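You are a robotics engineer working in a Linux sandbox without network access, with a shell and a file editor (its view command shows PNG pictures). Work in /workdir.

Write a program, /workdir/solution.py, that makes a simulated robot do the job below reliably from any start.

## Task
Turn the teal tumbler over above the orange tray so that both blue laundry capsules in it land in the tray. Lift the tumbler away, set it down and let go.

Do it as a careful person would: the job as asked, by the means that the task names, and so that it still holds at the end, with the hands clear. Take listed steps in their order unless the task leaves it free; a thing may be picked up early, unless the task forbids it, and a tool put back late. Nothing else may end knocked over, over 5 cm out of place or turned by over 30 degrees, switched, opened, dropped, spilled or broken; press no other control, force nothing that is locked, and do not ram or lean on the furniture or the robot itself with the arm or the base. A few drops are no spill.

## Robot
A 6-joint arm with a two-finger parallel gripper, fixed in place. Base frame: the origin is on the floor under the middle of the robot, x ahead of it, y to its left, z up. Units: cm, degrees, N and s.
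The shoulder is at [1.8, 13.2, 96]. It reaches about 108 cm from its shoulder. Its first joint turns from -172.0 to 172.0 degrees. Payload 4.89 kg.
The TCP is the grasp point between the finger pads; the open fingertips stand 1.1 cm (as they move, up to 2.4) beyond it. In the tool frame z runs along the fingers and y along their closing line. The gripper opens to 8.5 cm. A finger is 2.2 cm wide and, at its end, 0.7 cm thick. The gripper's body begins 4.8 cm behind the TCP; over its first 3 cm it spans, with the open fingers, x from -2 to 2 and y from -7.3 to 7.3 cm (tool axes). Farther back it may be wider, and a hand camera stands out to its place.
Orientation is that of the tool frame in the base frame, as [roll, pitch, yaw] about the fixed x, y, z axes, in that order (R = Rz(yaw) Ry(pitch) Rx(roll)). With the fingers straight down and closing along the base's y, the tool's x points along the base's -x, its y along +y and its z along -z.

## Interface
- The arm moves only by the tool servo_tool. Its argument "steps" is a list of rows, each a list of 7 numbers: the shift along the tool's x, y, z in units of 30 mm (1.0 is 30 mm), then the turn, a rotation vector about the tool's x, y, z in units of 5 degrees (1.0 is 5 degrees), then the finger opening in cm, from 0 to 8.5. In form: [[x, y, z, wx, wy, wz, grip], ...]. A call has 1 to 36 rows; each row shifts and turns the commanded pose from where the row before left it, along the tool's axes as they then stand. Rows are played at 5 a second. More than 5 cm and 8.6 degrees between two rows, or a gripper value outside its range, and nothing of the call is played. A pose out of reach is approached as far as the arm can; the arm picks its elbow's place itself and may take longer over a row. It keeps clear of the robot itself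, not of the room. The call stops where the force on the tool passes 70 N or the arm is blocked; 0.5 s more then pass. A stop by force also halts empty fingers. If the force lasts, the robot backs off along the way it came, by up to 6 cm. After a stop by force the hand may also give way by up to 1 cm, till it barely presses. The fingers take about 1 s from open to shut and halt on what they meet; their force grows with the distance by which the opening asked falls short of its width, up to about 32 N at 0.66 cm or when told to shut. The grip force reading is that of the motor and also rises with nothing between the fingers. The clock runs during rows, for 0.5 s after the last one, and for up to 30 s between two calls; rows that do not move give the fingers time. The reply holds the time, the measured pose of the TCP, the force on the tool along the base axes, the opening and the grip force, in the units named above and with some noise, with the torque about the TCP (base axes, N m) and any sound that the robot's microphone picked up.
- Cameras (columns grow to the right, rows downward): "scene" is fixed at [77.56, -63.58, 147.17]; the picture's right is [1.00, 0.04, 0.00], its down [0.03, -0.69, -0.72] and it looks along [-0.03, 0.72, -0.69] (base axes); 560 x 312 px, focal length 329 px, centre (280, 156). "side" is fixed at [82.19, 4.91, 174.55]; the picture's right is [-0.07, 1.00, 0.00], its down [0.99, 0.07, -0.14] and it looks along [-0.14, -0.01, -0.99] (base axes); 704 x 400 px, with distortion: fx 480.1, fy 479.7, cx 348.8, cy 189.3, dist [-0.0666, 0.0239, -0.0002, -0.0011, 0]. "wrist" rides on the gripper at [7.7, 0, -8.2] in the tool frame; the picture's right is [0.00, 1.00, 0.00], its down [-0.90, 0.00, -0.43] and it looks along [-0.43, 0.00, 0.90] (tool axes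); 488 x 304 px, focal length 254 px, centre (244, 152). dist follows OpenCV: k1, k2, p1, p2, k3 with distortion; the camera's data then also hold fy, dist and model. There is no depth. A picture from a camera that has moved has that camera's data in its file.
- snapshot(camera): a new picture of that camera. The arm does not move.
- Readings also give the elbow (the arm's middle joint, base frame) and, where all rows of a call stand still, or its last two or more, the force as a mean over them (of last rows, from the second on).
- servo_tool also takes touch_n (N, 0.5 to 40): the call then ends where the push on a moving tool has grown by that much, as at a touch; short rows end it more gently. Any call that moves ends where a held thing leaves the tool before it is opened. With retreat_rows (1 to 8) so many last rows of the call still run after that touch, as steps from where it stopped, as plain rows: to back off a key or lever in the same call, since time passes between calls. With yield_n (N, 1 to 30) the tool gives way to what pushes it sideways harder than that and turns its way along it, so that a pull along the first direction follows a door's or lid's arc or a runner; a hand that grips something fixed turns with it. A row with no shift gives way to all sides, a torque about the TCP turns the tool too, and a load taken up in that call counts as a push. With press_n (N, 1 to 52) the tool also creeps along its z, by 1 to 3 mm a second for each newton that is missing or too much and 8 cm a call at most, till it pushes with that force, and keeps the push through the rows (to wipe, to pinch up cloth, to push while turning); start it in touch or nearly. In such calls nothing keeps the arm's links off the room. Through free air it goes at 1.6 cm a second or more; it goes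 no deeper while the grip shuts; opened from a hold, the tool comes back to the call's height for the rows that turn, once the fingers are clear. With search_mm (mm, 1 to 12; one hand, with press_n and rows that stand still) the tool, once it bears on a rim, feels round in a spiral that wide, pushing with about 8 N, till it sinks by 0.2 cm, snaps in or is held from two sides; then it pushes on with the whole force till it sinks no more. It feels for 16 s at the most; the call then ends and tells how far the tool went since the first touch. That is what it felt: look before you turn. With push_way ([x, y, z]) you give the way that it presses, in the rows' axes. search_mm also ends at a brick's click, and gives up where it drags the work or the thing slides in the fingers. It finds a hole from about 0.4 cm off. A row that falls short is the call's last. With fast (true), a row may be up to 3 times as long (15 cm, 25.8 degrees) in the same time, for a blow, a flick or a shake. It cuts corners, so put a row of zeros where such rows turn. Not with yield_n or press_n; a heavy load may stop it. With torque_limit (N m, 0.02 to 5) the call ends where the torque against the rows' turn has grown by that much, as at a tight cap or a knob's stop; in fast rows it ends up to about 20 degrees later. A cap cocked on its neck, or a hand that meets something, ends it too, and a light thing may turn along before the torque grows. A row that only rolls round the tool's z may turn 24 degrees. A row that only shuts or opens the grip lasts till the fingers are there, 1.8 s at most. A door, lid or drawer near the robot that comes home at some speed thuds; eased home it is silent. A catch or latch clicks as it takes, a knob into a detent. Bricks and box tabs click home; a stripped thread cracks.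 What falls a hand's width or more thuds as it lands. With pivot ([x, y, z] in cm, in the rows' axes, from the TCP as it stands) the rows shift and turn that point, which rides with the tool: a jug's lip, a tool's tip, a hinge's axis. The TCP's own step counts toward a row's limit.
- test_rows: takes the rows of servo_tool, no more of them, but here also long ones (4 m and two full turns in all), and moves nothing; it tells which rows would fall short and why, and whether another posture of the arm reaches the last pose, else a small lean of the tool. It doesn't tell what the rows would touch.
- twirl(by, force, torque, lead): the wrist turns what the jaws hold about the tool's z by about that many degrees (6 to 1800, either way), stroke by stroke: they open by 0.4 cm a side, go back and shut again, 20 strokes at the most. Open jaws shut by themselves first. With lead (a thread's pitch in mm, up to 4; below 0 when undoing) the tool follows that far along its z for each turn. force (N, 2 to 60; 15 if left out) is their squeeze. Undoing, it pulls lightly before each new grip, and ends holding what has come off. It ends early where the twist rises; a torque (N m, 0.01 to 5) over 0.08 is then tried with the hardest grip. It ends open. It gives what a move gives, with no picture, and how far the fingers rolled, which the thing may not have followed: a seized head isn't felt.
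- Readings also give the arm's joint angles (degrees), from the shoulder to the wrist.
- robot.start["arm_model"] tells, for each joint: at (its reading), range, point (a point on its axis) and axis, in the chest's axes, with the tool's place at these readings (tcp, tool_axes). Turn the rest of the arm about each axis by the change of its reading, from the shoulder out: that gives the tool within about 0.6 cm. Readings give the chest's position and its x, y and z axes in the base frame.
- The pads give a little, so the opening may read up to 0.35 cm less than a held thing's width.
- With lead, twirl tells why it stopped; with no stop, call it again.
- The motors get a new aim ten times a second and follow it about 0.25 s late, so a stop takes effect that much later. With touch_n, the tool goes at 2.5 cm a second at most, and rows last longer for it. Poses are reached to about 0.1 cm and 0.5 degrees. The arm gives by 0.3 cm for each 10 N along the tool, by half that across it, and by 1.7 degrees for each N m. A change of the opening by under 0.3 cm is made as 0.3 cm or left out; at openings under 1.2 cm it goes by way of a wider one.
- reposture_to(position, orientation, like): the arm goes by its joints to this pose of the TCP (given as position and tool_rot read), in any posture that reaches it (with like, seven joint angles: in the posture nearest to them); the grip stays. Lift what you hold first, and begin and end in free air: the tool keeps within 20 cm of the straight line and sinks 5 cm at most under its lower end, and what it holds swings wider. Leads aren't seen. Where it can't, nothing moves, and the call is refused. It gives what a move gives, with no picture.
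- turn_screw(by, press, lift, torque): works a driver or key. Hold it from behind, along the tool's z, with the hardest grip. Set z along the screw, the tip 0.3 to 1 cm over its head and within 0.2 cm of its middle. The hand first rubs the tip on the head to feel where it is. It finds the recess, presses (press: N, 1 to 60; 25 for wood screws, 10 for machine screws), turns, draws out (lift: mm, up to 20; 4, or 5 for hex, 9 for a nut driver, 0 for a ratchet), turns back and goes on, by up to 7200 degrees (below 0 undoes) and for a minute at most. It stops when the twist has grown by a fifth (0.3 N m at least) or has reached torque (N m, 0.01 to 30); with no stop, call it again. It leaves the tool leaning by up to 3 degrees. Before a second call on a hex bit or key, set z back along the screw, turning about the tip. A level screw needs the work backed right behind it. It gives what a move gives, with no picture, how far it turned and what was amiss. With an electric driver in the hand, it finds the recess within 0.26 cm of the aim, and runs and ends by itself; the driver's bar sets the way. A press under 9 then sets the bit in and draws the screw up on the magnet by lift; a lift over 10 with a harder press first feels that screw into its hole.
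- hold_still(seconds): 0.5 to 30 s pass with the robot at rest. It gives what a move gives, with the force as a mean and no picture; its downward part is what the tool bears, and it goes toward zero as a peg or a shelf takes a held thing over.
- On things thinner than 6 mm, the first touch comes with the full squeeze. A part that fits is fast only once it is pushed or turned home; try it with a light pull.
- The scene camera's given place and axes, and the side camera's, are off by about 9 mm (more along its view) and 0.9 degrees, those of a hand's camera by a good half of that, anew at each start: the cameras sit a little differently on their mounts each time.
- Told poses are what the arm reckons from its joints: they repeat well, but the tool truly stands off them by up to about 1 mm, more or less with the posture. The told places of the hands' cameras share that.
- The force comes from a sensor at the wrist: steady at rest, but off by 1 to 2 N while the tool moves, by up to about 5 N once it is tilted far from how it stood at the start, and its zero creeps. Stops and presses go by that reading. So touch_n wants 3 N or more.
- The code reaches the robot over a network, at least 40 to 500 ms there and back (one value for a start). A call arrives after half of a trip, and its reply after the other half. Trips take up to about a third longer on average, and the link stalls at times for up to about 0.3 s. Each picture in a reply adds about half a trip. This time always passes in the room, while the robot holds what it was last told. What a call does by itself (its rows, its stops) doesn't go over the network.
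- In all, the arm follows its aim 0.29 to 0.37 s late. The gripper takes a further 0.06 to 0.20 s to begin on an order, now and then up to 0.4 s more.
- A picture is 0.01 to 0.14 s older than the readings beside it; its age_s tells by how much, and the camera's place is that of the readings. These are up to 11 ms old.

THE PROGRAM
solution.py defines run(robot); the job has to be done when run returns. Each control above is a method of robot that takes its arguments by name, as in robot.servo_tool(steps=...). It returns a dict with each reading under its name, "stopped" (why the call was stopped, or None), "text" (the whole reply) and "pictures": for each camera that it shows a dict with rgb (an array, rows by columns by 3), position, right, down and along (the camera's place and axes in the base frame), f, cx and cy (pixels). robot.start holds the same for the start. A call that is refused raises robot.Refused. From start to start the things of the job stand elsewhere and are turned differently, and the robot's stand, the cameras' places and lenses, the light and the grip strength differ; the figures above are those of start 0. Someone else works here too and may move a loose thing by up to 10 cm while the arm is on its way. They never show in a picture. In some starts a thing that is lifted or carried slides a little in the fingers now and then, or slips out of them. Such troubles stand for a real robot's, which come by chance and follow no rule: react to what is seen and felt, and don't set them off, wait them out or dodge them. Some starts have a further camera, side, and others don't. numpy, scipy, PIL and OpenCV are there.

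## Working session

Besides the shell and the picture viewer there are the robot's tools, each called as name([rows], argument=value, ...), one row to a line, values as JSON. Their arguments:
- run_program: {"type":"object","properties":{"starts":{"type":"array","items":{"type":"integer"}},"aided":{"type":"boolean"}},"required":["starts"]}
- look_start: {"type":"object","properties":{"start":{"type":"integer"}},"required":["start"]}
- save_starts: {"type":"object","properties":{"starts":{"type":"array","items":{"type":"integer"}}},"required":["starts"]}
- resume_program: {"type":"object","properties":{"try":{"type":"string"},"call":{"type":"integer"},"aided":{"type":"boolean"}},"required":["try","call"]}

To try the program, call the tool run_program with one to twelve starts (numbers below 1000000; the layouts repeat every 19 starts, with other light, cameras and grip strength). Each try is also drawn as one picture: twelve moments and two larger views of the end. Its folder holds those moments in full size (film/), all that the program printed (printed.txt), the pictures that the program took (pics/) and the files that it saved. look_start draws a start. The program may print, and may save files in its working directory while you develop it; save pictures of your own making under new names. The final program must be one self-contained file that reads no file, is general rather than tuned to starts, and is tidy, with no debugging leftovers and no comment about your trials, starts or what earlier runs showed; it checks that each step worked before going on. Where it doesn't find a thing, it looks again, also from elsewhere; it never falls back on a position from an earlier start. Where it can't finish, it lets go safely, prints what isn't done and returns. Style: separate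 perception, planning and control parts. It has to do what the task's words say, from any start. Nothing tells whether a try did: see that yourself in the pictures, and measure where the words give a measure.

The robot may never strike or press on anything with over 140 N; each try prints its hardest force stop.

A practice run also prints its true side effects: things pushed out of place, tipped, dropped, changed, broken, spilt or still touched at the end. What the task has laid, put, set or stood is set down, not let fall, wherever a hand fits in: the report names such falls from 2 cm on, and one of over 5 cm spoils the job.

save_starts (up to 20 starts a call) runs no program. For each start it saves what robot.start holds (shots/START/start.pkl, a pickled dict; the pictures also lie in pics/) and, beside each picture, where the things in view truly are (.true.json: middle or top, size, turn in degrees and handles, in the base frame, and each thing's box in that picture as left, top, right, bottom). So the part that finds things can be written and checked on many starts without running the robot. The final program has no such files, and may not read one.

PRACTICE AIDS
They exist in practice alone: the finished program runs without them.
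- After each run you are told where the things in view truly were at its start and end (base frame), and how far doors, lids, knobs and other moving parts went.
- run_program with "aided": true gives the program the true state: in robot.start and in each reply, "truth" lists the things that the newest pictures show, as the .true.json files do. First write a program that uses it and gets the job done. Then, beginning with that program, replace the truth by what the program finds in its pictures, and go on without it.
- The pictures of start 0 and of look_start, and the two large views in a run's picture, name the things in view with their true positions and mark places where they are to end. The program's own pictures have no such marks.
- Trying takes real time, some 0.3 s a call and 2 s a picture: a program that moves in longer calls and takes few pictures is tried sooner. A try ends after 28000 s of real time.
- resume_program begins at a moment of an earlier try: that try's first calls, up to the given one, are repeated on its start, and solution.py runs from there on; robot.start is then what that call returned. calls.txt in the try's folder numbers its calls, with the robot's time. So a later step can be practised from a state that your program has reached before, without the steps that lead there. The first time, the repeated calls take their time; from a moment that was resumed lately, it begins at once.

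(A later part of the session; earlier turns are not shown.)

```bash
    """Where the tray, last seen at `tray` and perhaps partly hidden, stands now; None if unclear."""
    blobs = tray_blobs(views, tray)
    if not blobs:
        return None

    def support(candidate):
        points = candidate.points()
        return np.mean([blob.agreement(points) - np.mean(blob.misfit(points) > 3.0) for blob in blobs])

    guesses = [Tray(tray.frame().place(np.array([0.0, shift, 0.0])), tray.heading) for shift in (0.0, 8.0, -8.0)]
    best = max([tray] + [fit_tray(blobs, guess, [5.0, 5.0, 0.02, 15.0]) for guess in guesses], key=support)
    if support(best) < 0.35:
        return None
    return tray if support(tray) > support(best) - 0.1 else best


def find_tumbler(views, ledge, play=2.0, least_overlap=0.85):
    """The tumbler standing within about `play` of the height `ledge`, or None."""
    best, best_overlap = None, least_overlap
    for view in views:
        for blob in view.blobs("teal"):
            guess = view.at_height(blob.hull.mean(axis=0, keepdims=True), ledge + TUMBLER_HEIGHT / 2)[0]
            centre = fit(lambda v: TUMBLER_SHAPE + v, guess, [blob], [20.0, 20.0, play / 3])
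            overlap = blob.overlap(TUMBLER_SHAPE + centre)
            if overlap > best_overlap and abs(centre[2] - guess[2]) < play + 1.0:
                best, best_overlap = Tumbler(centre, UP), overlap
    return best


def calibrate(tumbler_views, tumbler, tray_views, tray):
    """Fit both things and the cameras' mounting errors together; returns tumbler, tray, mounts.

    Views of the tumbler with the hand rolled either way tell its place from the camera's offset.
    """
    teal = [max(view.blobs("teal"), key=lambda blob: blob.overlap(tumbler.points())) for view in tumbler_views]
    orange = tray_blobs(tray_views, tray)
    cameras = sorted({blob.view.camera for blob in teal + orange})
    spread = np.concatenate([np.full(6, 0.35 if camera == "wrist" else 0.7) for camera in cameras])

    def unpack(values):
        mounts = dict(zip(cameras, values[7:].reshape(-1, 6)))
        return Tumbler(values[:3], UP), Tray(values[3:6], values[6]), mounts

    def residuals(values, scale):
        cup, basin, mounts = unpack(values)
        shapes = {"teal": cup.points(), "orange": basin.points()}
        edges = [softened(blob.misfit(shapes[blob.colour], mounts[blob.view.camera]), scale) for blob in teal + orange]
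        same_ledge = (cup.centre[2] - TUMBLER_HEIGHT / 2 - basin.foot[2]) / 0.2
        return np.concatenate(edges + [values[7:] / spread, [same_ledge]])

    values = np.concatenate([tumbler.centre, tray.foot, [tray.heading], np.zeros(len(spread))])
    for scale in (5.0, 1.0):
        values = least_squares(residuals, values, args=(scale,), max_nfev=40).x
    tumbler, tray, mounts = unpack(values)
    worst = min(np.mean(np.abs(blob.misfit(tumbler.points(), mounts["wrist"])) < 1.8) for blob in teal)
    return (tumbler, tray, mounts) if worst > 0.7 else None


def find_in_hand(view, tool, expected):
    """The tumbler between the fingers, in the tool frame, from the arc of its rim; or None."""
    contours = view.contours("teal", 4000)
    if not contours:
        return None
    pixels = contours[0]
    width = np.ptp(pixels[:, 0])
    blob = view.blob("teal", pixels[pixels[:, 1] < pixels[:, 1].min() + 0.5 * width])
    if blob is None:
        return None

    def tumbler_at(values):
        return Tumbler(values[:3], turn("yz", values[3:])[:, 0])

    lean = np.degrees(np.arctan2(-expected.axis[2], expected.axis[0]))
    values = fit(lambda v: tumbler_at(v).carried_by(tool).points(), [*expected.centre, lean, 0.0],
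                 [blob], [1.5, 0.7, 1.5, 5.0, 0.7], scales=(20.0, 4.0, 1.0))
    found = tumbler_at(values)
    return found if blob.agreement(found.carried_by(tool).points()) > 0.7 else None


def count_capsules(view, tray):
    """Capsules on the tray's floor; two that touch show as one patch of about twice the area."""
    count = 0
    for contour in view.contours("blue", 12):
        outline = view.at_height(view.straighten(contour), tray.foot[2] + 1.5)
        if tray.outside(outline.mean(axis=0)) < -1.0:
            area = area_of(outline[:, :2])
            count += 2 if area > 21.0 else 1 if area > 2.5 else 0
    return count


def holds_capsule(view, tumbler):
    """Whether blue shows through the tumbler's mouth."""
    mouth = hull_of(view.project(tumbler.centre + ring(RIM_RADIUS, TUMBLER_HEIGHT / 2)))
    rows, columns = np.nonzero(view.masks["blue"])
    if len(rows) == 0:
        return False
    inside = hull_distance(view.straighten(np.column_stack([columns, rows])), mouth) < 0.0
    return inside.sum() > 0.02 * area_of(mouth)


# ---------------------------------------------------------------------------------- planning

CAMERA_UP = np.array([[0.0, 0.0, 1.0], [0.0, -1.0, 0.0], [1.0, 0.0, 0.0]])   # fingers ahead, camera on top
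FLIPPED_WRIST = [-30.0, 10.0, 0.0, 110.0, 10.0, -60.0, 0.0]     # leaves the last joint half a turn either way
ELBOW = 3
STANDOFFS = (13.0, 7.0)


def pointing(heading, pitch, roll=0.0):
    return turn("ZYX", [heading, pitch, roll]) @ CAMERA_UP


def hand_points(opening):
    """Points on the hand's outside in the tool frame: fingers, linkage, body, camera and plug."""
    half = opening / 2
    boxes = [((-1.1, 1.1), (half, half + 0.8), (-2.5, 1.5)), ((-1.1, 1.1), (-half - 0.8, -half), (-2.5, 1.5)),
             ((-1.5, 1.5), (-half - 2.0, half + 2.0), (-4.8, -2.5)), ((-2.0, 2.0), (-half - 3.1, half + 3.1), (-7.8, -4.8)),
             ((6.0, 10.8), (-1.8, 1.8), (-12.0, -7.5)), ((-6.3, -3.0), (-2.0, 2.0), (-13.0, -9.0))]
    points = [list(itertools.product(*(np.linspace(low, high, 3) for low, high in box))) for box in boxes]
    return np.vstack(points + [ring(4.3, -behind)[::4] for behind in (9.0, 13.0, 17.0)] + [ring(5.5, -23.0)[::4]])


class Arm:
    """The arm's kinematics, to tell which poses it reaches."""

    def __init__(self, start):
        model = start["arm_model"]
        chest = Pose(np.array(start["chest position"], float), np.array(start["chest axes"], float).T)
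        self.rest, self.limits = np.array(model["at"], float), np.array(model["range"], float)
        self.pivots, self.spindles = chest.place(np.array(model["point"])), np.array(model["axis"]) @ chest.axes.T
        tool_axes = Rotation.from_matrix(chest.axes @ np.array(model["tool_axes"]).T).as_matrix()
        self.tool = Pose(chest.place(np.array(model["tcp"])), tool_axes)

    def forward(self, joints):
        """The tool's pose and the Jacobian."""
        link, pivots, spindles = Pose(np.zeros(3), np.eye(3)), [], []
        steps = Rotation.from_rotvec(self.spindles * np.radians(joints - self.rest)[:, None]).as_matrix()
        for pivot, spindle, step in zip(self.pivots, self.spindles, steps):
            pivots.append(link.place(pivot))
            spindles.append(link.axes @ spindle)
            link = Pose(link.place(pivot - step @ pivot), link.axes @ step)
        tool = Pose(link.place(self.tool.position), link.axes @ self.tool.axes)
        return tool, np.vstack([np.cross(spindles, tool.position - np.array(pivots)).T, np.transpose(spindles)])

    def solve(self, pose, joints):
        """Joint angles for the pose in the posture of `joints`, or None if it is out of reach."""
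        weights, joints = np.repeat([1.0, 20.0], 3), np.array(joints, float)
        for _ in range(40):
            tool, jacobian = self.forward(joints)
            twist = Rotation.from_matrix(pose.axes @ tool.axes.T).as_rotvec()
            error = weights * np.concatenate([pose.position - tool.position, twist])
            if np.linalg.norm(error) < 0.05:
                return joints
            jacobian = weights[:, None] * jacobian
            step = np.degrees(jacobian.T @ np.linalg.solve(jacobian @ jacobian.T + np.eye(6), error))
            joints = np.clip(joints + step * min(1.0, 20.0 / (np.abs(step).max() + 1e-9)), *self.limits.T)
        return None

    def bend(self, path, joints):
        """The least bend of the elbow along the poses: 0 where one is out of reach."""
        least = 180.0
        for pose in path:
            joints = self.solve(pose, joints)
            if joints is None:
                return 0.0
            least = min(least, joints[ELBOW])
        return least


def side_grip(pitch, below_rim):
    """The tumbler in the tool frame when the fingers slope down by `pitch`."""
    axis = turn("y", pitch)[:, 0]
    return Tumbler((below_rim - TUMBLER_HEIGHT / 2) * axis, axis)


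GRIPS = [(0.08 * abs(pitch - 10.0) + 0.8 * (3.6 - below_rim), side_grip(pitch, below_rim))
         for pitch in (3.0, 10.0, 18.0, 26.0, 34.0) for below_rim in (3.6, 2.9, 2.2)]


def upright(grip, centre, heading):
    """The tool's pose that holds the tumbler upright with its middle at `centre`."""
    ahead = unit(UP - grip.axis * grip.axis[2])
    axes = turn("z", heading) @ np.array([ahead, np.cross(grip.axis, ahead), grip.axis])
    return Pose(centre - axes @ grip.centre, axes)


def crowding(pose, centre, tray):
    """A cost for the open hand's nearness to tray, ledge and wall on its way to a standing tumbler."""
    hand = pose.place(hand_points(OPEN))
    swept = np.vstack([hand - back * pose.axes[:, 2] for back in np.arange(0.0, STANDOFFS[0], 1.5)])
    local, outside = tray.local(swept), tray.outside(swept)
    from_rim = np.hypot(np.maximum(np.abs(outside + 1.2) - 1.2, 0.0), np.maximum(local[:, 2] - TRAY_HEIGHT, 0.0)).min()
    past_tumbler = local[:, 0].max() - tray.local(centre)[0] - RIM_RADIUS
    return (4.0 * max(0.0, 1.8 - from_rim) ** 2 + 4.0 * max(0.0, 1.5 - local[:, 2].min()) ** 2
            + 10.0 * max(0.0, past_tumbler) + (50.0 if from_rim < 0.3 else 0.0))


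def plan_stand(arm, joints, centre, tray, grips):
    """Among (cost, grip) choices, the best grip and tool pose for a tumbler standing at `centre`."""
    facing = 0.5 * np.degrees(np.arctan2(centre[1], centre[0]))
    options = []
    for (cost, grip), heading in itertools.product(grips, np.arange(-30.0, 31.0, 5.0)):
        pose = upright(grip, centre, heading)
        options.append((cost + 0.03 * abs(heading - facing) + crowding(pose, centre, tray), grip, pose))
    best_cost, best = 50.0, None
    for cost, grip, pose in sorted(options, key=lambda option: option[0]):
        if cost >= best_cost:
            break
        bend = arm.bend([pose], joints)
        cost += 0.15 * max(0.0, 25.0 - bend) if bend > 4.0 else np.inf
        if cost < best_cost:
            best_cost, best = cost, (grip, pose)
    if best is None:
        raise Trouble("the hand has no free way to the tumbler's place")
    return best


def skimming(pose, grip, tray):
    """The pose at the least height at which hand and tumbler pass safely over ledge and tray."""
    points = pose.place(np.vstack([hand_points(2 * RIM_RADIUS), grip.points()[::3]]))
    rim = TRAY_HEIGHT + 1.8
    needed = tray.foot[2] + np.interp(tray.outside(points), [-5.5, -3.0, 1.5, 5.5], [TRAY_HEIGHT - 1.0, rim, rim, 1.8])
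    return pose.shifted((needed - points[:, 2]).max() * UP)


def blend(start, end, share):
    swing = Rotation.from_matrix(start.axes.T @ end.axes).as_rotvec()
    return Pose(start.position + share * (end.position - start.position),
                start.axes @ Rotation.from_rotvec(share * swing).as_matrix())


def plan_carry(start, end, grip, tray):
    """A low way between two upright poses, so that a tumbler that slips has not far to fall."""
    count = max(1, int(np.ceil(np.linalg.norm((end.position - start.position)[:2]) / 1.9)))
    path = [skimming(blend(start, end, step / count), grip, tray) for step in range(count + 1)]
    heights = np.array([pose.position[2] for pose in path])
    apart = np.abs(np.arange(count + 1)[:, None] - np.arange(count + 1))
    return [pose.shifted(lift * UP) for pose, lift in zip(path, (heights - 1.5 * apart).max(axis=1) - heights)]


class Pour(NamedTuple):
    ready: Pose
    to_level: list
    past_level: list
    to_upside_down: list
    back: list


def plan_pour(arm, joints, grip, tray, side):
    """Roll the mouth over along the tray, away from `side` (+1 left, -1 right).

    While the tumbler lies about level the hand slopes down, so that the lip gets near the tray.
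    """
    frame = tray.frame()
    level = upright(grip, frame.place(np.array([0.0, 5.0 * side, 0.0])), tray.heading)

    def tipped(angle, slope):
        swing = frame.axes @ turn("xy", [side * angle, slope]) @ frame.axes.T
        return skimming(Pose(level.position, swing @ level.axes), grip, tray)

    for slope in (30.0, 24.0, 18.0, 12.0, 0.0):
        def stretch(angles):
            return [tipped(angle, np.interp(angle, [0, 75, 130, 170], [0, slope, slope, 0])) for angle in angles]

        over = stretch(range(135, 171, 5))
        lifted = over[-1].shifted(2.0 * UP)
        back = [lifted] + [tipped(angle, 0.0).shifted(2.0 * angle / 170 * UP) for angle in np.linspace(170, 0, 23)[1:]]
        pour = Pour(tipped(0.0, 0.0), stretch(range(5, 86, 5)), stretch(np.arange(87.5, 131, 2.5)), over, back)
        if arm.bend(pour.to_level[::4] + pour.past_level[::4] + over[::2], joints) > 20.0:
            return pour
    raise Trouble("the tray is out of reach")


def free_place(home, tray):
    """The tumbler's own place, or the nearest one along the ledge if the tray has come too near."""
    along = tray.frame().axes[:, 1] * np.sign(tray.local(home)[1])
    while tray.outside(home) < RIM_RADIUS + 1.5:
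        home = home + 0.5 * along
    return home


def looking_at(target, back, above, pitch, heading=0.0, roll=0.0):
    return Pose(target + turn("z", heading) @ [-back, 0.0, above], pointing(heading, pitch, roll))


# ----------------------------------------------------------------------------------- control

class Hand:
    """Moves the tool, checks each move and takes the pictures."""

    def __init__(self, robot):
        self.robot, self.reading = robot, robot.start
        self.opening, self.holding = OPEN, False
        self.mounts = {}
        self.fixed_cameras = [camera for camera in robot.start["pictures"] if camera != "wrist"]

    @property
    def pose(self):
        return Pose(np.array(self.reading["position"], float), turn("xyz", self.reading["tool_rot"]))

    @property
    def joints(self):
        return np.array(self.reading["joint angles"], float)

    @property
    def gap(self):
        return self.reading["finger_gap"]

    def view(self, camera="wrist"):
        return View(camera, self.robot.snapshot(camera=camera)["pictures"][camera], self.mounts)

    def all_views(self):
        return [self.view(camera) for camera in ["wrist"] + self.fixed_cameras]

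    def _rows(self, path, step, swing):
        rows, at = [], self.pose
        for goal in path:
            shift = goal.position - at.position
            twist = Rotation.from_matrix(at.axes.T @ goal.axes).as_rotvec(degrees=True)
            count = max(1, int(np.ceil(max(np.linalg.norm(shift) / step, np.linalg.norm(twist) / swing))))
            for index in range(count):
                local = shift @ blend(at, goal, index / count).axes
                rows.append([*(local / count / 3.0).tolist(), *(twist / count / 5.0).tolist(), self.opening])
            at = goal
        return rows

    def _play(self, rows, **options):
        self.reading = self.robot.servo_tool(steps=rows, **options)
        if self.holding and self.gap < SQUEEZE + 0.6:
            self.holding = False
            raise Slipped("the tumbler slipped out of the fingers")
        return self.reading["stopped"]

    def move(self, *path, step=2.5, swing=8.0):
        """Go through the poses, by at most `step` cm and `swing` degrees a row."""
        rows = self._rows(path, step, swing)
        for first in range(0, len(rows), 36):
            stopped = self._play(rows[first:first + 36])
            if stopped:
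                raise Trouble(f"a move ended early ({stopped})")
        if np.linalg.norm(self.pose.position - path[-1].position) > 1.5:
            raise Trouble("the arm did not get to where it was sent")

    def feel(self, goal, step, force):
        """Go toward the pose until something is touched; tells whether it was."""
        return bool(self._play(self._rows([goal], step, 4.0)[:36], touch_n=force))

    def set_opening(self, opening):
        self.opening, self.holding = opening, False
        self._play([[0.0] * 6 + [opening]] * 3)

    def flip_wrist(self, pose):
        """Change to the posture with the camera on top; tells whether the arm got there."""
        angles = Rotation.from_matrix(pose.axes).as_euler("xyz", degrees=True)
        try:
            self.reading = self.robot.reposture_to(position=pose.position.tolist(), orientation=angles.tolist(),
                                                   like=FLIPPED_WRIST)
        except self.robot.Refused:
            return False
        return np.linalg.norm(self.pose.position - pose.position) < 2.0 and abs(self.joints[-1]) < 90.0


# --------------------------------------------------------------------------------------- job

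class Job:
    def __init__(self, robot):
        self.hand, self.arm = Hand(robot), Arm(robot.start)
        self.start_views = [View(camera, picture, self.hand.mounts) for camera, picture in robot.start["pictures"].items()]
        self.tray = self.tumbler = self.home = self.grip = None
        self.overview = []
        self.turned_over = self.emptied = self.set_down = False

    @property
    def ledge(self):
        return self.tray.foot[2]

    def run(self):
        self.get_ready()
        self.survey()
        for _ in range(6):
            try:
                self.pick_up()
                if not self.emptied and self.grip_suits_pouring():
                    self.pour()
                self.put_back()
            except Slipped as slip:
                print(f"Looking again: {slip}.")
                self.draw_back()
                self.survey()
            self.check()
            if self.emptied and self.set_down:
                return
        raise Trouble("it did not work in several tries")

    def get_ready(self):
        """Bring the hand, camera on top, into the free air in front of the things."""
        self.tray = find_tray(self.start_views)
        if self.tray is None:
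            lookout = Pose(self.arm.pivots[0] + [52.0, -5.0, 8.0], pointing(0.0, 28.0))
        else:
            self.tumbler = find_tumbler(self.start_views, self.ledge, play=4.0, least_overlap=0.7)
            lookout = self.lookout()
        for back, above in ((12.0, 6.0), (16.0, 14.0), (4.0, 14.0)):
            if not self.hand.joints[5] < 0.0:
                self.hand.move(Pose(lookout.position + [-back, 0.0, above], self.hand.pose.axes), step=4.0)
            if self.hand.flip_wrist(lookout):
                return
        raise Trouble("the arm could not turn its wrist over")

    def lookout(self):
        """A pose from which the hand's camera sees both things."""
        target = self.tray.foot.copy()
        if self.tumbler is not None:
            target[1] = (2.0 * target[1] + self.tumbler.centre[1]) / 3.0
        return looking_at(target, 27.0, 37.0, 28.0)

    def survey(self):
        """Find tray and tumbler, looking from other places if need be."""
        base = self.hand.pose if self.tray is None else self.lookout()
        self.tumbler = None
        for aside, heading in ((0.0, 0.0), (-15.0, -15.0), (15.0, 15.0), (-28.0, -25.0)):
            pose = Pose(base.position + [0.0, aside, 0.0], turn("z", heading) @ base.axes)
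            if np.linalg.norm(pose.position - self.hand.pose.position) > 1.0:
                self.hand.move(pose, step=3.5)
            views = self.hand.all_views()
            if self.home is not None:
                self.update_tray(views)
            elif not self.overview:
                tray = find_tray(views[:1]) or find_tray(views)
                if tray is None:
                    continue
                self.tray, self.overview = tray, views
            self.tumbler = find_tumbler(views[:1], self.ledge) or find_tumbler(views, self.ledge, 4.0, 0.8)
            if self.tumbler is not None:
                return
        raise Trouble("the tray was not found" if not self.overview else "the tumbler was not found standing")

    def update_tray(self, views):
        """Tells whether the tray has been moved."""
        tray = follow_tray(views, self.tray)
        if tray is None:
            raise Trouble("the tray is not to be seen")
        moved = np.linalg.norm(tray.foot - self.tray.foot) > 0.8 or abs(tray.heading - self.tray.heading) > 4.0
        if moved:
            self.tray = tray
        return moved

    def spot_tumbler(self, view, tolerance):
        """Update the tumbler's place from a near view; tells whether it was where it was expected."""
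        expected, found = self.tumbler, find_tumbler([view], self.ledge, play=1.0)
        if found is None:
            self.draw_back()
            self.survey()
            return False
        self.tumbler = found
        return np.linalg.norm(found.centre - expected.centre) < tolerance

    def measure(self):
        """Look at the tumbler from near by to find its exact place and the cameras' errors."""
        grasp = plan_stand(self.arm, self.hand.joints, self.tumbler.centre, self.tray, GRIPS)[1]
        heading = np.degrees(np.arctan2(grasp.axes[1, 2], grasp.axes[0, 2]))
        poses = [looking_at(self.tumbler.centre, 14.0, 14.0, 22.0, heading, roll) for roll in (-40.0, 40.0)]
        views = []
        for pose in poses + [looking_at(self.tumbler.centre, 11.0, 7.0, 12.0, heading)]:
            self.hand.move(pose, step=3.0)
            views.append(self.hand.view())
            if not self.spot_tumbler(views[-1], 3.0):
                return False
        result = calibrate(views, self.tumbler, self.overview, self.tray)
        if result is None:
            return False
        self.tumbler, self.tray, mounts = result
        self.hand.mounts.update(mounts)
        self.home = self.tumbler.centre
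        return True

    def reach_round(self):
        """Bring the open fingers round the tumbler, looking on the way; tells whether they are."""
        for standoff in STANDOFFS:
            grasp = plan_stand(self.arm, self.hand.joints, self.tumbler.centre, self.tray, GRIPS)[1]
            self.hand.move(grasp.backed(standoff), step=2.0)
            views = self.hand.all_views() if standoff == STANDOFFS[0] else [self.hand.view()]
            tray_moved = len(views) > 1 and self.update_tray(views)
            if not self.spot_tumbler(views[0], 1.0) or tray_moved:
                self.draw_back(4.0)
                return False
        grip = self.tumbler.seen_from(grasp)
        planned = min((option for _, option in GRIPS), key=lambda option: np.linalg.norm(option.centre - grip.centre)
                      + angle_between(option.axis, grip.axis))
        grasp = Pose(self.tumbler.centre - grasp.axes @ planned.centre, grasp.axes)
        self.hand.move(grasp.backed(STANDOFFS[-1] - 1.0), step=1.0)
        touched = self.hand.feel(grasp, step=1.0, force=6.0)
        self.grip = find_in_hand(self.hand.view(), self.hand.pose, planned)
        if self.grip is not None and not touched and np.linalg.norm(self.grip.centre - planned.centre) < 1.3:
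            return True
        self.draw_back()
        return False

    def pick_up(self):
        for _ in range(8):
            if (self.home is not None or self.measure()) and self.reach_round():
                self.hand.set_opening(SQUEEZE)
                if 2 * FOOT_RADIUS - 0.3 < self.hand.gap < 2 * RIM_RADIUS + 0.3:
                    self.hand.holding, self.set_down = True, False
                    return
                self.draw_back()
        raise Trouble("the tumbler could not be gripped")

    def look_in_hand(self):
        """Measure anew how the tumbler sits in the fingers; tells whether it could be seen."""
        grip = find_in_hand(self.hand.view(), self.hand.pose, self.grip)
        if grip is not None:
            self.grip = grip
        return grip is not None

    def grip_suits_pouring(self):
        return angle_between(self.grip.axis, np.eye(3)[0]) < 22.0

    def carry_to(self, goal):
        self.hand.move(*plan_carry(self.hand.pose, goal, self.grip, self.tray), step=2.5)
        self.look_in_hand()

    def pour(self):
        self.carry_to(self.hand.pose)
        for _ in range(4):
            side = np.sign(self.tray.local(self.home)[1])
            self.carry_to(plan_pour(self.arm, self.hand.joints, self.grip, self.tray, side).ready)
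            if not self.update_tray(self.hand.all_views()):
                break
        else:
            raise Trouble("the tray does not stay in its place")
        plan = plan_pour(self.arm, self.hand.joints, self.grip, self.tray, side)
        self.hand.move(plan.ready, *plan.to_level)
        self.hand.move(*plan.past_level)
        self.hand.move(*plan.to_upside_down)
        if angle_between(self.grip.carried_by(self.hand.pose).axis, UP) < 150.0:
            raise Trouble("the wrist did not turn the tumbler over")
        self.turned_over = True
        self.hand.move(*plan.back)
        self.look_in_hand()

    def put_back(self):
        """Lower the tumbler onto its place until the ledge is felt, let go and draw back."""
        self.update_tray(self.hand.all_views())
        place = free_place(self.home, self.tray)

        def standing():
            return plan_stand(self.arm, self.hand.joints, place, self.tray, [(0.0, self.grip)])[1]

        self.carry_to(standing())
        for _ in range(4):
            goal = standing()
            above = np.clip(self.hand.pose.position[2] - goal.position[2], 0.3, 1.2)
            self.hand.move(goal.shifted(above * UP), step=1.0, swing=4.0)
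            touched = self.hand.feel(goal.shifted(-1.0 * UP), step=0.2, force=4.0)
            self.look_in_hand()
            self.tumbler = self.grip.carried_by(self.hand.pose)
            if touched and abs(self.tumbler.centre[2] - place[2]) < 0.7 and angle_between(self.tumbler.axis, UP) < 8.0:
                self.draw_back()
                return
        raise Trouble("the ledge was not felt under the tumbler")

    def draw_back(self, distance=9.0):
        """Open the fingers and take the hand back and up, clear of the things."""
        if self.hand.opening != OPEN:
            self.hand.set_opening(OPEN)
        clear = self.hand.pose.backed(distance)
        self.hand.move(clear, clear.shifted(distance * UP), step=1.5)

    def check(self):
        """See whether the tumbler stands on the ledge and where the capsules are."""
        heading = 0.5 * np.degrees(np.arctan2(self.tumbler.centre[1], self.tumbler.centre[0]))
        self.hand.move(looking_at(self.tumbler.centre, 7.0, 18.0, 25.0, heading))
        view = self.hand.view()
        self.spot_tumbler(view, np.inf)
        still_filled = holds_capsule(view, self.tumbler)
        self.set_down = np.linalg.norm(self.tumbler.centre - free_place(self.home, self.tray)) < 3.0
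        if still_filled:
            return
        self.hand.move(looking_at(self.tray.foot, 14.0, 28.0, 30.0), step=3.5)
        self.in_tray = count_capsules(self.hand.view(), self.tray)
        self.emptied = True


def run(robot):
    job = Job(robot)
    try:
        job.run()
        print(f"Done: {job.in_tray} capsules lie in the tray and the tumbler stands in its place.")
    except (Trouble, robot.Refused) as trouble:
        print(f"Not done: {trouble}.")
E
cat > devtail.py <<'E'


# ---- development wrapper
import pickle as _pickle, traceback as _tb, time as _time, sys as _sys
_run = run
class _Proxy:
    def __init__(s, robot):
        s._r = robot; s.start = robot.start; s.Refused = robot.Refused; s.log = [('start', robot.start)]; s.out = open('trace.txt', 'w')
    def __getattr__(s, name):
        def call(**kw):
            tag = '/'.join(f.name for f in _tb.extract_stack()[:-1] if f.name in Job.__dict__ and f.name != 'run')
            rep = getattr(s._r, name)(**kw); s.log.append((tag, rep))
            line = f"{len(s.log)-1} {name[:5]} {tag} "
            if 'position' in rep: line += f"t={rep['time']} {rep['position']} F={rep['contact_force']} gap={rep['finger_gap']} {rep['gripper_force']} el={rep['joint angles'][3]} q6={rep['joint angles'][6]} {rep['stopped'] or ''} " + ' '.join(l for l in rep['text'].split('\n') if l.split(':')[0] not in rep and not l.startswith('stopped') and not l.startswith('joints'))
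            else: line += kw.get('camera', '')
            if 'truth' in rep: line += str([(t['name'][-4:], t['centre'], t.get('tilt')) for t in rep['truth'] if t['name'][-4:] in ('bler', 'tray')])
            print(line, file=s.out, flush=True); return rep
        return call
def _fmt(v):
    if isinstance(v, Tumbler): return f"T({v.centre.round(2)},{v.axis.round(3)})"
    if isinstance(v, Tray): return f"Tray({v.foot.round(2)},{v.heading:.1f})"
    if isinstance(v, dict): return str({k: _fmt(x) for k, x in v.items()})
    if isinstance(v, np.ndarray): return str(v.round(2))
    if isinstance(v, Pose): return f"P({v.position.round(1)},{v.axes[:,2].round(2)})"
    if isinstance(v, tuple): return ' '.join(_fmt(x) for x in v)
    return str(v)
def run(robot):
    p = _Proxy(robot); g = globals(); keep = {}
    for n in ('find_tray', 'find_tumbler', 'follow_tray', 'calibrate', 'find_in_hand', 'count_capsules', 'holds_capsule', 'plan_stand', 'find_fallen', 'plan_retrieval'):
        if n not in g: continue
        keep[n] = g[n]
        def wrap(*a, _f=g[n], _n=n, **k):
            t = _time.process_time(); r = _f(*a, **k); print(f"      {_n} -> {_fmt(r)} ({_time.process_time()-t:.2f}s)", file=p.out, flush=True); return r
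        g[n] = wrap
    try: _run(p)
    finally:
        g.update(keep); _pickle.dump(p.log, open('log.pkl', 'wb'))
E
cat > offl.py <<'E'
from data import *; from core import *
import json,time
np.set_printoptions(precision=2,suppress=True,linewidth=170)
print('start views')
for i in range(19):
    s=pickle.load(open(f'shots/{i}/start.pkl','rb')); T={t['name']:np.array(t['centre']) for t in json.load(open(f'shots/{i}/pics/000_scene.true.json'))['things']}
    o=f'{i}'
    for cams in (['scene'],['side'],['scene','wrist','side']):
        t=time.time(); V=[View(c,s['pictures'][c],{}) for c in cams]; tr=find_tray(V); cup=tr and find_tumbler(V,tr.foot[2],4,0.7)
        o+=f" | {tr and (tr.foot+[0,0,2.9]-T['orange tray']).round(1)} {cup and (cup.centre-T['teal tumbler']).round(1)}"
    print(o,round(time.time()-t,2))
for d,log in logs():
    M={}; P=[(t.split('_')[0],View(c,p,M),l,T) for t,c,p,l,T in pics(log)]
    hub=[v for t,v,l,T in P if t=='hub' or (t=='start' and v.camera!='wrist')]; hub=hub[::-1]
    T0=P[0][3]; tr=find_tray(hub[:1]); cup=find_tumbler(hub[:1],tr.foot[2])
    cup,tr,m=calibrate([v for t,v,l,T in P if t in('look','pre')],cup,hub,tr); M.update(m)
    o=f"{d[-7:]} {cup.centre-T0['teal tumbler']['centre']} {tr.foot+[0,0,2.9]-T0['orange tray']['centre']}"
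    for t,v,l,T in P:
        if v.camera=='wrist' and t in('around','over','back'):
            tool=Pose(np.array(l['position']),turn('xyz',l['tool_rot'])); g=find_in_hand(v,tool,side_grip(10,3))
            w=g and g.carried_by(tool); o+=f" {t}:{w and (w.centre-T['teal tumbler']['centre']).round(1)} {w and round(angle_between(w.axis,UP))}/{T['teal tumbler']['tilt']}"
    ov=[v for t,v,l,T in P if t=='over']
    for sh in ([0,0,0],[0,8,0],[2,-9,0]):
        f=follow_tray(ov,Tray(tr.foot+sh,tr.heading)); o+=f" {f and (f.foot-tr.foot)[:2].round(1)}"
    print(o,count_capsules(P[-1][1],tr))
E
python3 offl.py
```

```text
start views
0 | [-0.5  1.8  0.1] [-0.5  1.7  0. ] | [-0.3  0.2 -1. ] [-0.3  0.5  0.5] | [-0.3  0.2 -1. ] [-0.5  1.7 -0.1] 0.21
1 | [0.5 1.7 1.2] [0.6 1.5 0.6] | [-0.3  2.1 -0.3] [-0.6  2.2  0.6] | [-0.3  2.1 -0.3] [ 0.1  0.8 -0.4] 0.19
2 | [-1.1 -0.6  0.1] [-1.2 -0.6 -0.1] | [ 1.3 -0.6 -0.7] [ 1.4 -1.  -0.8] | [ 1.3 -0.6 -0.7] [-1.2 -0.5 -0.3] 0.2
3 | [ 2.1 -1.3 -0.7] [ 1.6 -1.8  0.7] | [ 0.2 -1.2 -0.6] [-0.2 -1.3 -0.3] | [ 0.2 -1.2 -0.6] [-0.2 -1.3 -0.3] 0.19
4 | [ 0.8 -1.5 -2. ] [ 0.7 -1.7 -1. ] | [ 0.   0.4 -0.4] [-0.3  0.6  1.4] | [ 0.   0.4 -0.4] [-0.3  0.6  1.4] 0.26
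5 | [-0.4 -1.8  0.4] [-0.3 -0.5 -0.1] | [0.7 0.4 0.5] [0.1 0.1 0. ] | [0.7 0.4 0.5] [0.1 0.1 0. ] 0.21
6 | [ 0.1 -0.4  0.5] [-0.1 -0.9  2.1] | [0.7 0.  0.4] [0.1 0.6 3.1] | [0.7 0.  0.4] [-0.1 -0.9  2.1] 0.22
7 | [-1.1  1.   1.1] [-1.1  1.6  5. ] | [ 0.4  0.4 -0.4] [-0.3 -0.4  1. ] | [ 0.4  0.4 -0.4] [-0.3 -0.4  1. ] 0.23
8 | [ 2.4  1.  -0.1] [2.1 0.7 0.2] | [0.1 0.1 0. ] [-0.  -0.1  0.2] | [0.1 0.1 0. ] [-0.5  0.3  1.1] 0.23
9 | [-1.  -0.3  1.7] [-1.  -0.2  1.5] | [ 0.8 -0.7  1.4] [ 0.9 -1.3  0.7] | [ 0.8 -0.7  1.4] [-1.  -0.2  1.5] 0.25
10 | [ 0.  -1.1 -0.3] [-0.6 -1.6  2.6] | [-0.1 -0.1 -0.6] [-0.3  0.6  1.3] | [-0.1 -0.1 -0.6] [-0.6 -1.6  2.6] 0.24
11 | [ 0.3 -1.3 -2.1] [ 0.4 -2.  -3.4] | [-1.  -0.4 -0.8] [-1.  -0.3 -0.3] | [ 0.3 -1.3 -2.1] [-0.8 -0.3 -0.8] 0.21
12 | [-1.5 -0.5  0. ] [-2.  -1.   2.1] | [ 0.9  0.  -0.3] [0.2 0.7 1.5] | [ 0.9  0.  -0.3] [0.2 0.7 1.5] 0.21
13 | [ 1.   0.5 -1.9] [ 1.1  0.2 -0.9] | [-1.2  0.5  4.8] None | [ 1.   0.5 -1.9] [0.  0.6 0.5] 0.17
14 | [0.7 0.5 0.1] [0.1 0.7 1.3] | [ 0.9 -0.5  1. ] [ 1.  -0.6  1.9] | [ 0.9 -0.5  1. ] [0.  0.7 1.6] 0.2
15 | [-3.1 -1.6 -1.9] [-2.9 -2.4  0.2] | [-1.  -0.5 -0.3] [-1.2 -0.3  0.9] | [-1.  -0.5 -0.3] [-2.9 -2.4  0.4] 0.2
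16 | [-0.5 -1.5 -1.7] [-1.1 -2.8  2.2] | [ 0.1  0.7 -1.5] [ 0.1  0.6 -1.5] | [ 0.1  0.7 -1.5] [ 0.1  0.6 -1.5] 0.22
17 | [-0.1  1.2  1.9] [-0.1  1.1  2.2] | [-0.6 -0.1  0.1] [-0.5 -0.2  0.2] | [-0.6 -0.1  0.1] [-0.5 -0.2  0.2] 0.22
18 | [-0.2  0.3  3. ] [-0.1  1.   1.2] | [-1.2  0.8 -1.6] [-1.2  0.4 -1.9] | [-0.2  0.3  3. ] [-0.1  1.   1.2] 0.22
_start1 [-0.2   0.1   0.08] [-0.48  0.13  0.06] around:[-0.2  0.1  0.1] 0/0 over:[-0.3  0.1  0. ] 0/1 back:[-0.2 -0.   0.1] 0/0 [-0.  -0.2] [-0.  -0.2] [-0.  -0.2] 2
_start2 [-0.2  -0.11  0.15] [-0.12 -0.06  0.17] around:[-0.2 -0.1  0.1] 1/0 over:[-0.2 -0.1  0. ] 1/1 back:[-0.1 -0.1  0.1] 2/1 [-0.2 -0.2] [-0.2 -0.2] [-0.2 -0.2] 2
_start3 [-0.08  0.    0.08] [-0.17 -0.11  0.08] around:[-0.  0.  0.] 1/0 over:[ 0.  0. -0.] 1/1 back:[ 0. -0. -0.] 1/1 [0. 0.] [-0.1 -0.2] [-0.1 -0.2] 2
_start4 [-0.   -0.09  0.13] [ 0.01 -0.1   0.01] around:[-0.  -0.1  0.1] 1/0 over:[ 0.1 -0.1  0.1] 1/0 back:[ 0.1 -0.1  0. ] 3/2 [-0.1 -0.1] [-0.1 -0.1] [-0.1 -0.1] 2
_start5 [-0.29  0.01 -0.01] [-0.36 -0.24  0.01] around:[-0.3  0.1 -0. ] 1/0 over:[-0.3 -0.  -0.1] 1/0 back:[-0.4 -0.1  0. ] 0/0 [0. 0.] [-0.1 -0.1] [-0.1 -0.1] 2
_start6 [-0.06  0.02  0.01] [-0.13 -0.03  0.  ] around:[-0.   0.1 -0.1] 1/0 over:[-0.   0.  -0.1] 1/1 back:[-0.   0.1 -0.2] 1/0 [0. 0.] [-0.1 -0.2] [-0.1 -0.2] 2
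_start7 [-0.1   0.04  0.  ] [-0.15  0.06 -0.05] around:[ 0.1  0.  -0.1] 1/0 over:[ 0.   0.1 -0.2] 2/2 back:[ 0.1  0.1 -0.2] 2/1 [0. 0.] [-0.1 -0.1] [-0.1 -0.1] 2
_start8 [-0.18 -0.07  0.12] [ 0.01 -0.28  0.  ] around:[-0.1 -0.1  0. ] 0/0 over:[-0.1 -0.1 -0.1] 1/0 back:[-0.  -0.1 -0.1] 1/1 [0. 0.] [-0.1 -0. ] [-0.1 -0. ] 2
_start9 [ 0.39 -0.12 -0.01] [ 0.45 -0.02 -0.04] around:[ 0.5 -0.1 -0.1] 1/0 over:[ 0.5 -0.1 -0.2] 1/0 back:[ 0.4 -0.  -0.2] 1/0 [-0.1 -0.2] [-0.1 -0.2] [-0.1 -0.2] 2
start10 [0.02 0.08 0.01] [-0.04 -0.06 -0.03] around:[ 0.1  0.1 -0.1] 1/0 over:[ 0.1  0.  -0.1] 1/0 back:[ 0.1  0.  -0.1] 1/0 [0. 0.] [-0.1 -0.2] [-0.1 -0.2] 2
```

```bash
cd /workdir; cat core.py devtail.py > solution.py; cat > res.py <<'E'
import sys,glob,re
for d in sorted(glob.glob(f'runs/{sys.argv[1]}_start*'),key=lambda s:int(s.split('start')[-1])):
    tr=open(d+'/trace.txt').read()
    gaps=[]
    for g in re.findall(r'gap=([\d.]+)',tr):
        if not gaps or gaps[-1]!=g: gaps.append(g)
    cal=re.findall(r'calibrate -> (T\(\[[^\]]*\]|None)',tr)
    hands=re.findall(r'find_in_hand -> (?:T\(\[ ?(\S+)|None)',tr)
    print(d[5:],open(d+'/printed.txt').read().strip()[-200:],'| gaps',' '.join(gaps),'| x',' '.join(h or 'None' for h in hands),'|',cal,'minel',min(map(float,re.findall(r'el=([\d.]+)',tr))))
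E
```

```text
(no output)
```

run_program(starts=[11,12,13,14,15,16,17,18])

```text
start 11: the program ran to its end; ended at 63 s after 47 calls; force stops 0; side effects: none; picture: runs/004_start11/film.png
truly, at the start (base frame, cm): teal tumbler middle [93.4, -31.9, 70.1], turned 22.0 degrees; orange tray middle [88.9, -4.7, 68.0], turned -91.0 degrees; laundry capsule middle [93.4, -31.9, 68.5], turned 22.0 degrees
truly, at the end (base frame, cm): teal tumbler middle [93.4, -31.9, 70.1], turned 16.0 degrees; orange tray middle [88.9, -4.7, 68.0], turned -91.0 degrees; laundry capsule middle [91.7, -8.8, 66.5], turned 169.0 degrees; laundry capsule middle [83.0, -4.3, 66.5], turned 178.0 degrees; flush knob middle [96.5, -27.8, 104.4], slid to -0.0 (shut 0.0, open 0.8)
truly, parts that move: flush knob slides from 0 (shut) to 8 (open) mm: -0 at the start, -0 to -0 on the way, -0 at the end; toilet lid turns from 0 (shut) to 98 (open) degrees: -0 at the start, -0 to -0 on the way, -0 at the end; toilet seat turns from 0 (shut) to 96 (open) degrees: -0 at the start, -0 to -0 on the way, -0 at the end; angle valve knob turns from 0 (shut) to 90 (open) degrees: 0 at the start, 0 to 0 on the way, 0 at the end
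Done: 2 capsules lie in the tray and the tumbler stands in its place.

start 12: the program ran to its end; ended at 73 s after 47 calls; force stops 0; side effects: none; picture: runs/004_start12/film.png
truly, at the start (base frame, cm): teal tumbler middle [94.5, -42.0, 70.1], turned -178.0 degrees; orange tray middle [94.0, 0.2, 68.0], turned -91.0 degrees; laundry capsule middle [94.5, -42.0, 68.5], turned -178.0 degrees
truly, at the end (base frame, cm): teal tumbler middle [94.4, -42.0, 70.1], turned 176.0 degrees; orange tray middle [93.9, 0.2, 68.0], turned -91.0 degrees; laundry capsule middle [93.1, -5.8, 66.5], turned -172.0 degrees; laundry capsule middle [95.1, -9.2, 66.5], turned 179.0 degrees; flush knob middle [101.5, -22.8, 104.4], slid to -0.0 (shut 0.0, open 0.8)
truly, parts that move: flush knob slides from 0 (shut) to 8 (open) mm: -0 at the start, -0 to -0 on the way, -0 at the end; toilet lid turns from 0 (shut) to 98 (open) degrees: -0 at the start, -0 to -0 on the way, -0 at the end; toilet seat turns from 0 (shut) to 96 (open) degrees: -0 at the start, -0 to -0 on the way, -0 at the end; angle valve knob turns from 0 (shut) to 90 (open) degrees: 0 at the start, 0 to 0 on the way, 0 at the end
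Done: 2 capsules lie in the tray and the tumbler stands in its place.

start 13: the program ran to its end; ended at 72 s after 47 calls; force stops 0; side effects: none; picture: runs/004_start13/film.png
truly, at the start (base frame, cm): teal tumbler middle [82.9, -12.6, 70.1], turned -43.0 degrees; orange tray middle [84.2, 22.9, 68.0], turned 89.0 degrees; laundry capsule middle [82.9, -12.6, 68.5], turned -43.0 degrees; flush knob middle [91.5, -7.8, 104.4], slid to -0.0 (shut 0.0, open 0.8)
truly, at the end (base frame, cm): teal tumbler middle [82.9, -12.6, 70.1], turned -42.0 degrees; orange tray middle [84.1, 22.9, 68.0], turned 89.0 degrees; laundry capsule middle [84.6, 17.4, 66.5], turned 25.0 degrees; laundry capsule middle [78.7, 19.8, 66.5], turned -17.0 degrees; flush knob middle [91.5, -7.8, 104.4], slid to -0.0 (shut 0.0, open 0.8)
truly, parts that move: flush knob slides from 0 (shut) to 8 (open) mm: -0 at the start, -0 to -0 on the way, -0 at the end; toilet lid turns from 0 (shut) to 98 (open) degrees: -0 at the start, -0 to -0 on the way, -0 at the end; toilet seat turns from 0 (shut) to 96 (open) degrees: -0 at the start, -0 to -0 on the way, -0 at the end; angle valve knob turns from 0 (shut) to 90 (open) degrees: 0 at the start, 0 to 0 on the way, 0 at the end
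Done: 2 capsules lie in the tray and the tumbler stands in its place.

start 14: the program ran to its end; ended at 64 s after 47 calls; force stops 0; side effects: none; picture: runs/004_start14/film.png
truly, at the start (base frame, cm): teal tumbler middle [95.8, -31.1, 70.1], turned -89.0 degrees; orange tray middle [93.9, -4.7, 68.0], turned -91.0 degrees; laundry capsule middle [95.8, -31.1, 68.5], turned -89.0 degrees
truly, at the end (base frame, cm): teal tumbler middle [95.7, -31.1, 70.1], turned -88.0 degrees; orange tray middle [93.9, -4.7, 68.0], turned -91.0 degrees; laundry capsule middle [87.5, 2.4, 66.5], turned -89.0 degrees; laundry capsule middle [94.9, -2.6, 66.5], turned -160.0 degrees; flush knob middle [101.5, -27.8, 104.4], slid to -0.0 (shut 0.0, open 0.8)
truly, parts that move: flush knob slides from 0 (shut) to 8 (open) mm: -0 at the start, -0 to -0 on the way, -0 at the end; toilet lid turns from 0 (shut) to 98 (open) degrees: -0 at the start, -0 to -0 on the way, -0 at the end; angle valve knob turns from 0 (shut) to 90 (open) degrees: 0 at the start, 0 to 0 on the way, 0 at the end; toilet seat turns from 0 (shut) to 96 (open) degrees: -0 at the start, -0 to -0 on the way, -0 at the end
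Done: 2 capsules lie in the tray and the tumbler stands in its place.

start 15: the program ran to its end; ended at 75 s after 47 calls; force stops 0; side effects: none; picture: runs/004_start15/film.png
truly, at the start (base frame, cm): teal tumbler middle [99.1, -24.4, 70.1], turned 8.0 degrees; orange tray middle [98.6, 5.5, 68.0], turned 87.0 degrees; laundry capsule middle [99.1, -24.4, 68.5], turned 8.0 degrees
truly, at the end (base frame, cm): teal tumbler middle [98.9, -24.4, 70.1], turned 7.0 degrees; orange tray middle [98.5, 5.5, 68.0], turned 88.0 degrees; laundry capsule middle [103.8, 2.5, 66.5], turned -81.0 degrees; laundry capsule middle [93.7, 2.9, 66.5], turned -140.0 degrees; flush knob middle [106.5, -12.8, 104.4], slid to -0.0 (shut 0.0, open 0.8)
truly, parts that move: flush knob slides from 0 (shut) to 8 (open) mm: -0 at the start, -0 to -0 on the way, -0 at the end; toilet lid turns from 0 (shut) to 98 (open) degrees: -0 at the start, -0 to -0 on the way, -0 at the end; toilet seat turns from 0 (shut) to 96 (open) degrees: -0 at the start, -0 to -0 on the way, -0 at the end; angle valve knob turns from 0 (shut) to 90 (open) degrees: 0 at the start, 0 to 0 on the way, 0 at the end
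Done: 2 capsules lie in the tray and the tumbler stands in its place.

start 16: the program ran to its end; ended at 68 s after 47 calls; force stops 0; side effects: none; picture: runs/004_start16/film.png
truly, at the start (base frame, cm): teal tumbler middle [92.1, -53.2, 70.1], turned -69.0 degrees; orange tray middle [88.9, -4.7, 68.0], turned -91.0 degrees; laundry capsule middle [92.1, -53.2, 68.5], turned -69.0 degrees
truly, at the end (base frame, cm): teal tumbler middle [92.0, -53.2, 70.1], turned -69.0 degrees; orange tray middle [88.9, -4.7, 68.0], turned -91.0 degrees; laundry capsule middle [92.8, 1.4, 66.5], turned 142.0 degrees; laundry capsule middle [82.7, -7.0, 66.5], turned -104.0 degrees; flush knob middle [96.5, -27.8, 104.4], slid to -0.0 (shut 0.0, open 0.8)
truly, parts that move: flush knob slides from 0 (shut) to 8 (open) mm: -0 at the start, -0 to -0 on the way, -0 at the end; toilet lid turns from 0 (shut) to 98 (open) degrees: -0 at the start, -0 to -0 on the way, -0 at the end; toilet seat turns from 0 (shut) to 96 (open) degrees: -0 at the start, -0 to -0 on the way, -0 at the end; angle valve knob turns from 0 (shut) to 90 (open) degrees: 0 at the start, 0 to 0 on the way, 0 at the end
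Done: 2 capsules lie in the tray and the tumbler stands in its place.

start 17: the program ran to its end; ended at 81 s after 47 calls; force stops 0; side effects: none; picture: runs/004_start17/film.png
truly, at the start (base frame, cm): teal tumbler middle [97.7, -38.0, 70.1], turned 170.0 degrees; orange tray middle [94.0, 10.2, 68.0], turned -91.0 degrees; laundry capsule middle [97.7, -38.0, 68.5], turned 170.0 degrees
truly, at the end (base frame, cm): teal tumbler middle [97.7, -38.0, 70.1], turned 170.0 degrees; orange tray middle [94.0, 10.2, 68.0], turned -91.0 degrees; laundry capsule middle [98.1, 14.4, 66.5], turned 172.0 degrees; laundry capsule middle [97.7, 19.5, 66.5], turned 30.0 degrees; flush knob middle [101.5, -12.8, 104.4], slid to -0.0 (shut 0.0, open 0.8)
truly, parts that move: flush knob slides from 0 (shut) to 8 (open) mm: -0 at the start, -0 to -0 on the way, -0 at the end; washer inlet knob turns from 0 (shut) to 90 (open) degrees: 0 at the start, 0 to 0 on the way, 0 at the end; hand spray lever turns from 0 (shut) to 8 (open) degrees: -0 at the start, -0 to -0 on the way, -0 at the end; angle valve knob turns from 0 (shut) to 90 (open) degrees: 0 at the start, 0 to 0 on the way, 0 at the end
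Done: 2 capsules lie in the tray and the tumbler stands in its place.

start 18: the program ran to its end; ended at 64 s after 47 calls; force stops 0; side effects: none; picture: runs/004_start18/film.png
truly, at the start (base frame, cm): teal tumbler middle [90.5, -12.6, 70.1], turned 84.0 degrees; orange tray middle [84.0, 10.2, 68.0], turned -91.0 degrees; laundry capsule middle [90.5, -12.6, 68.5], turned 84.0 degrees; flush knob middle [91.5, -12.8, 104.4], slid to -0.0 (shut 0.0, open 0.8)
truly, at the end (base frame, cm): teal tumbler middle [90.4, -12.7, 70.1], turned 84.0 degrees; orange tray middle [84.0, 10.2, 68.0], turned -91.0 degrees; laundry capsule middle [89.8, 17.3, 66.5], turned 13.0 degrees; laundry capsule middle [78.7, 11.9, 66.5], turned -98.0 degrees; flush knob middle [91.5, -12.8, 104.4], slid to -0.0 (shut 0.0, open 0.8)
truly, parts that move: flush knob slides from 0 (shut) to 8 (open) mm: -0 at the start, -0 to -0 on the way, -0 at the end; angle valve knob turns from 0 (shut) to 90 (open) degrees: 0 at the start, 0 to 0 on the way, 0 at the end; toilet seat turns from 0 (shut) to 96 (open) degrees: -0 at the start, -0 to -0 on the way, -0 at the end; toilet lid turns from 0 (shut) to 98 (open) degrees: -0 at the start, -0 to -0 on the way, -0 at the end
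Done: 2 capsules lie in the tray and the tumbler stands in its place.
```

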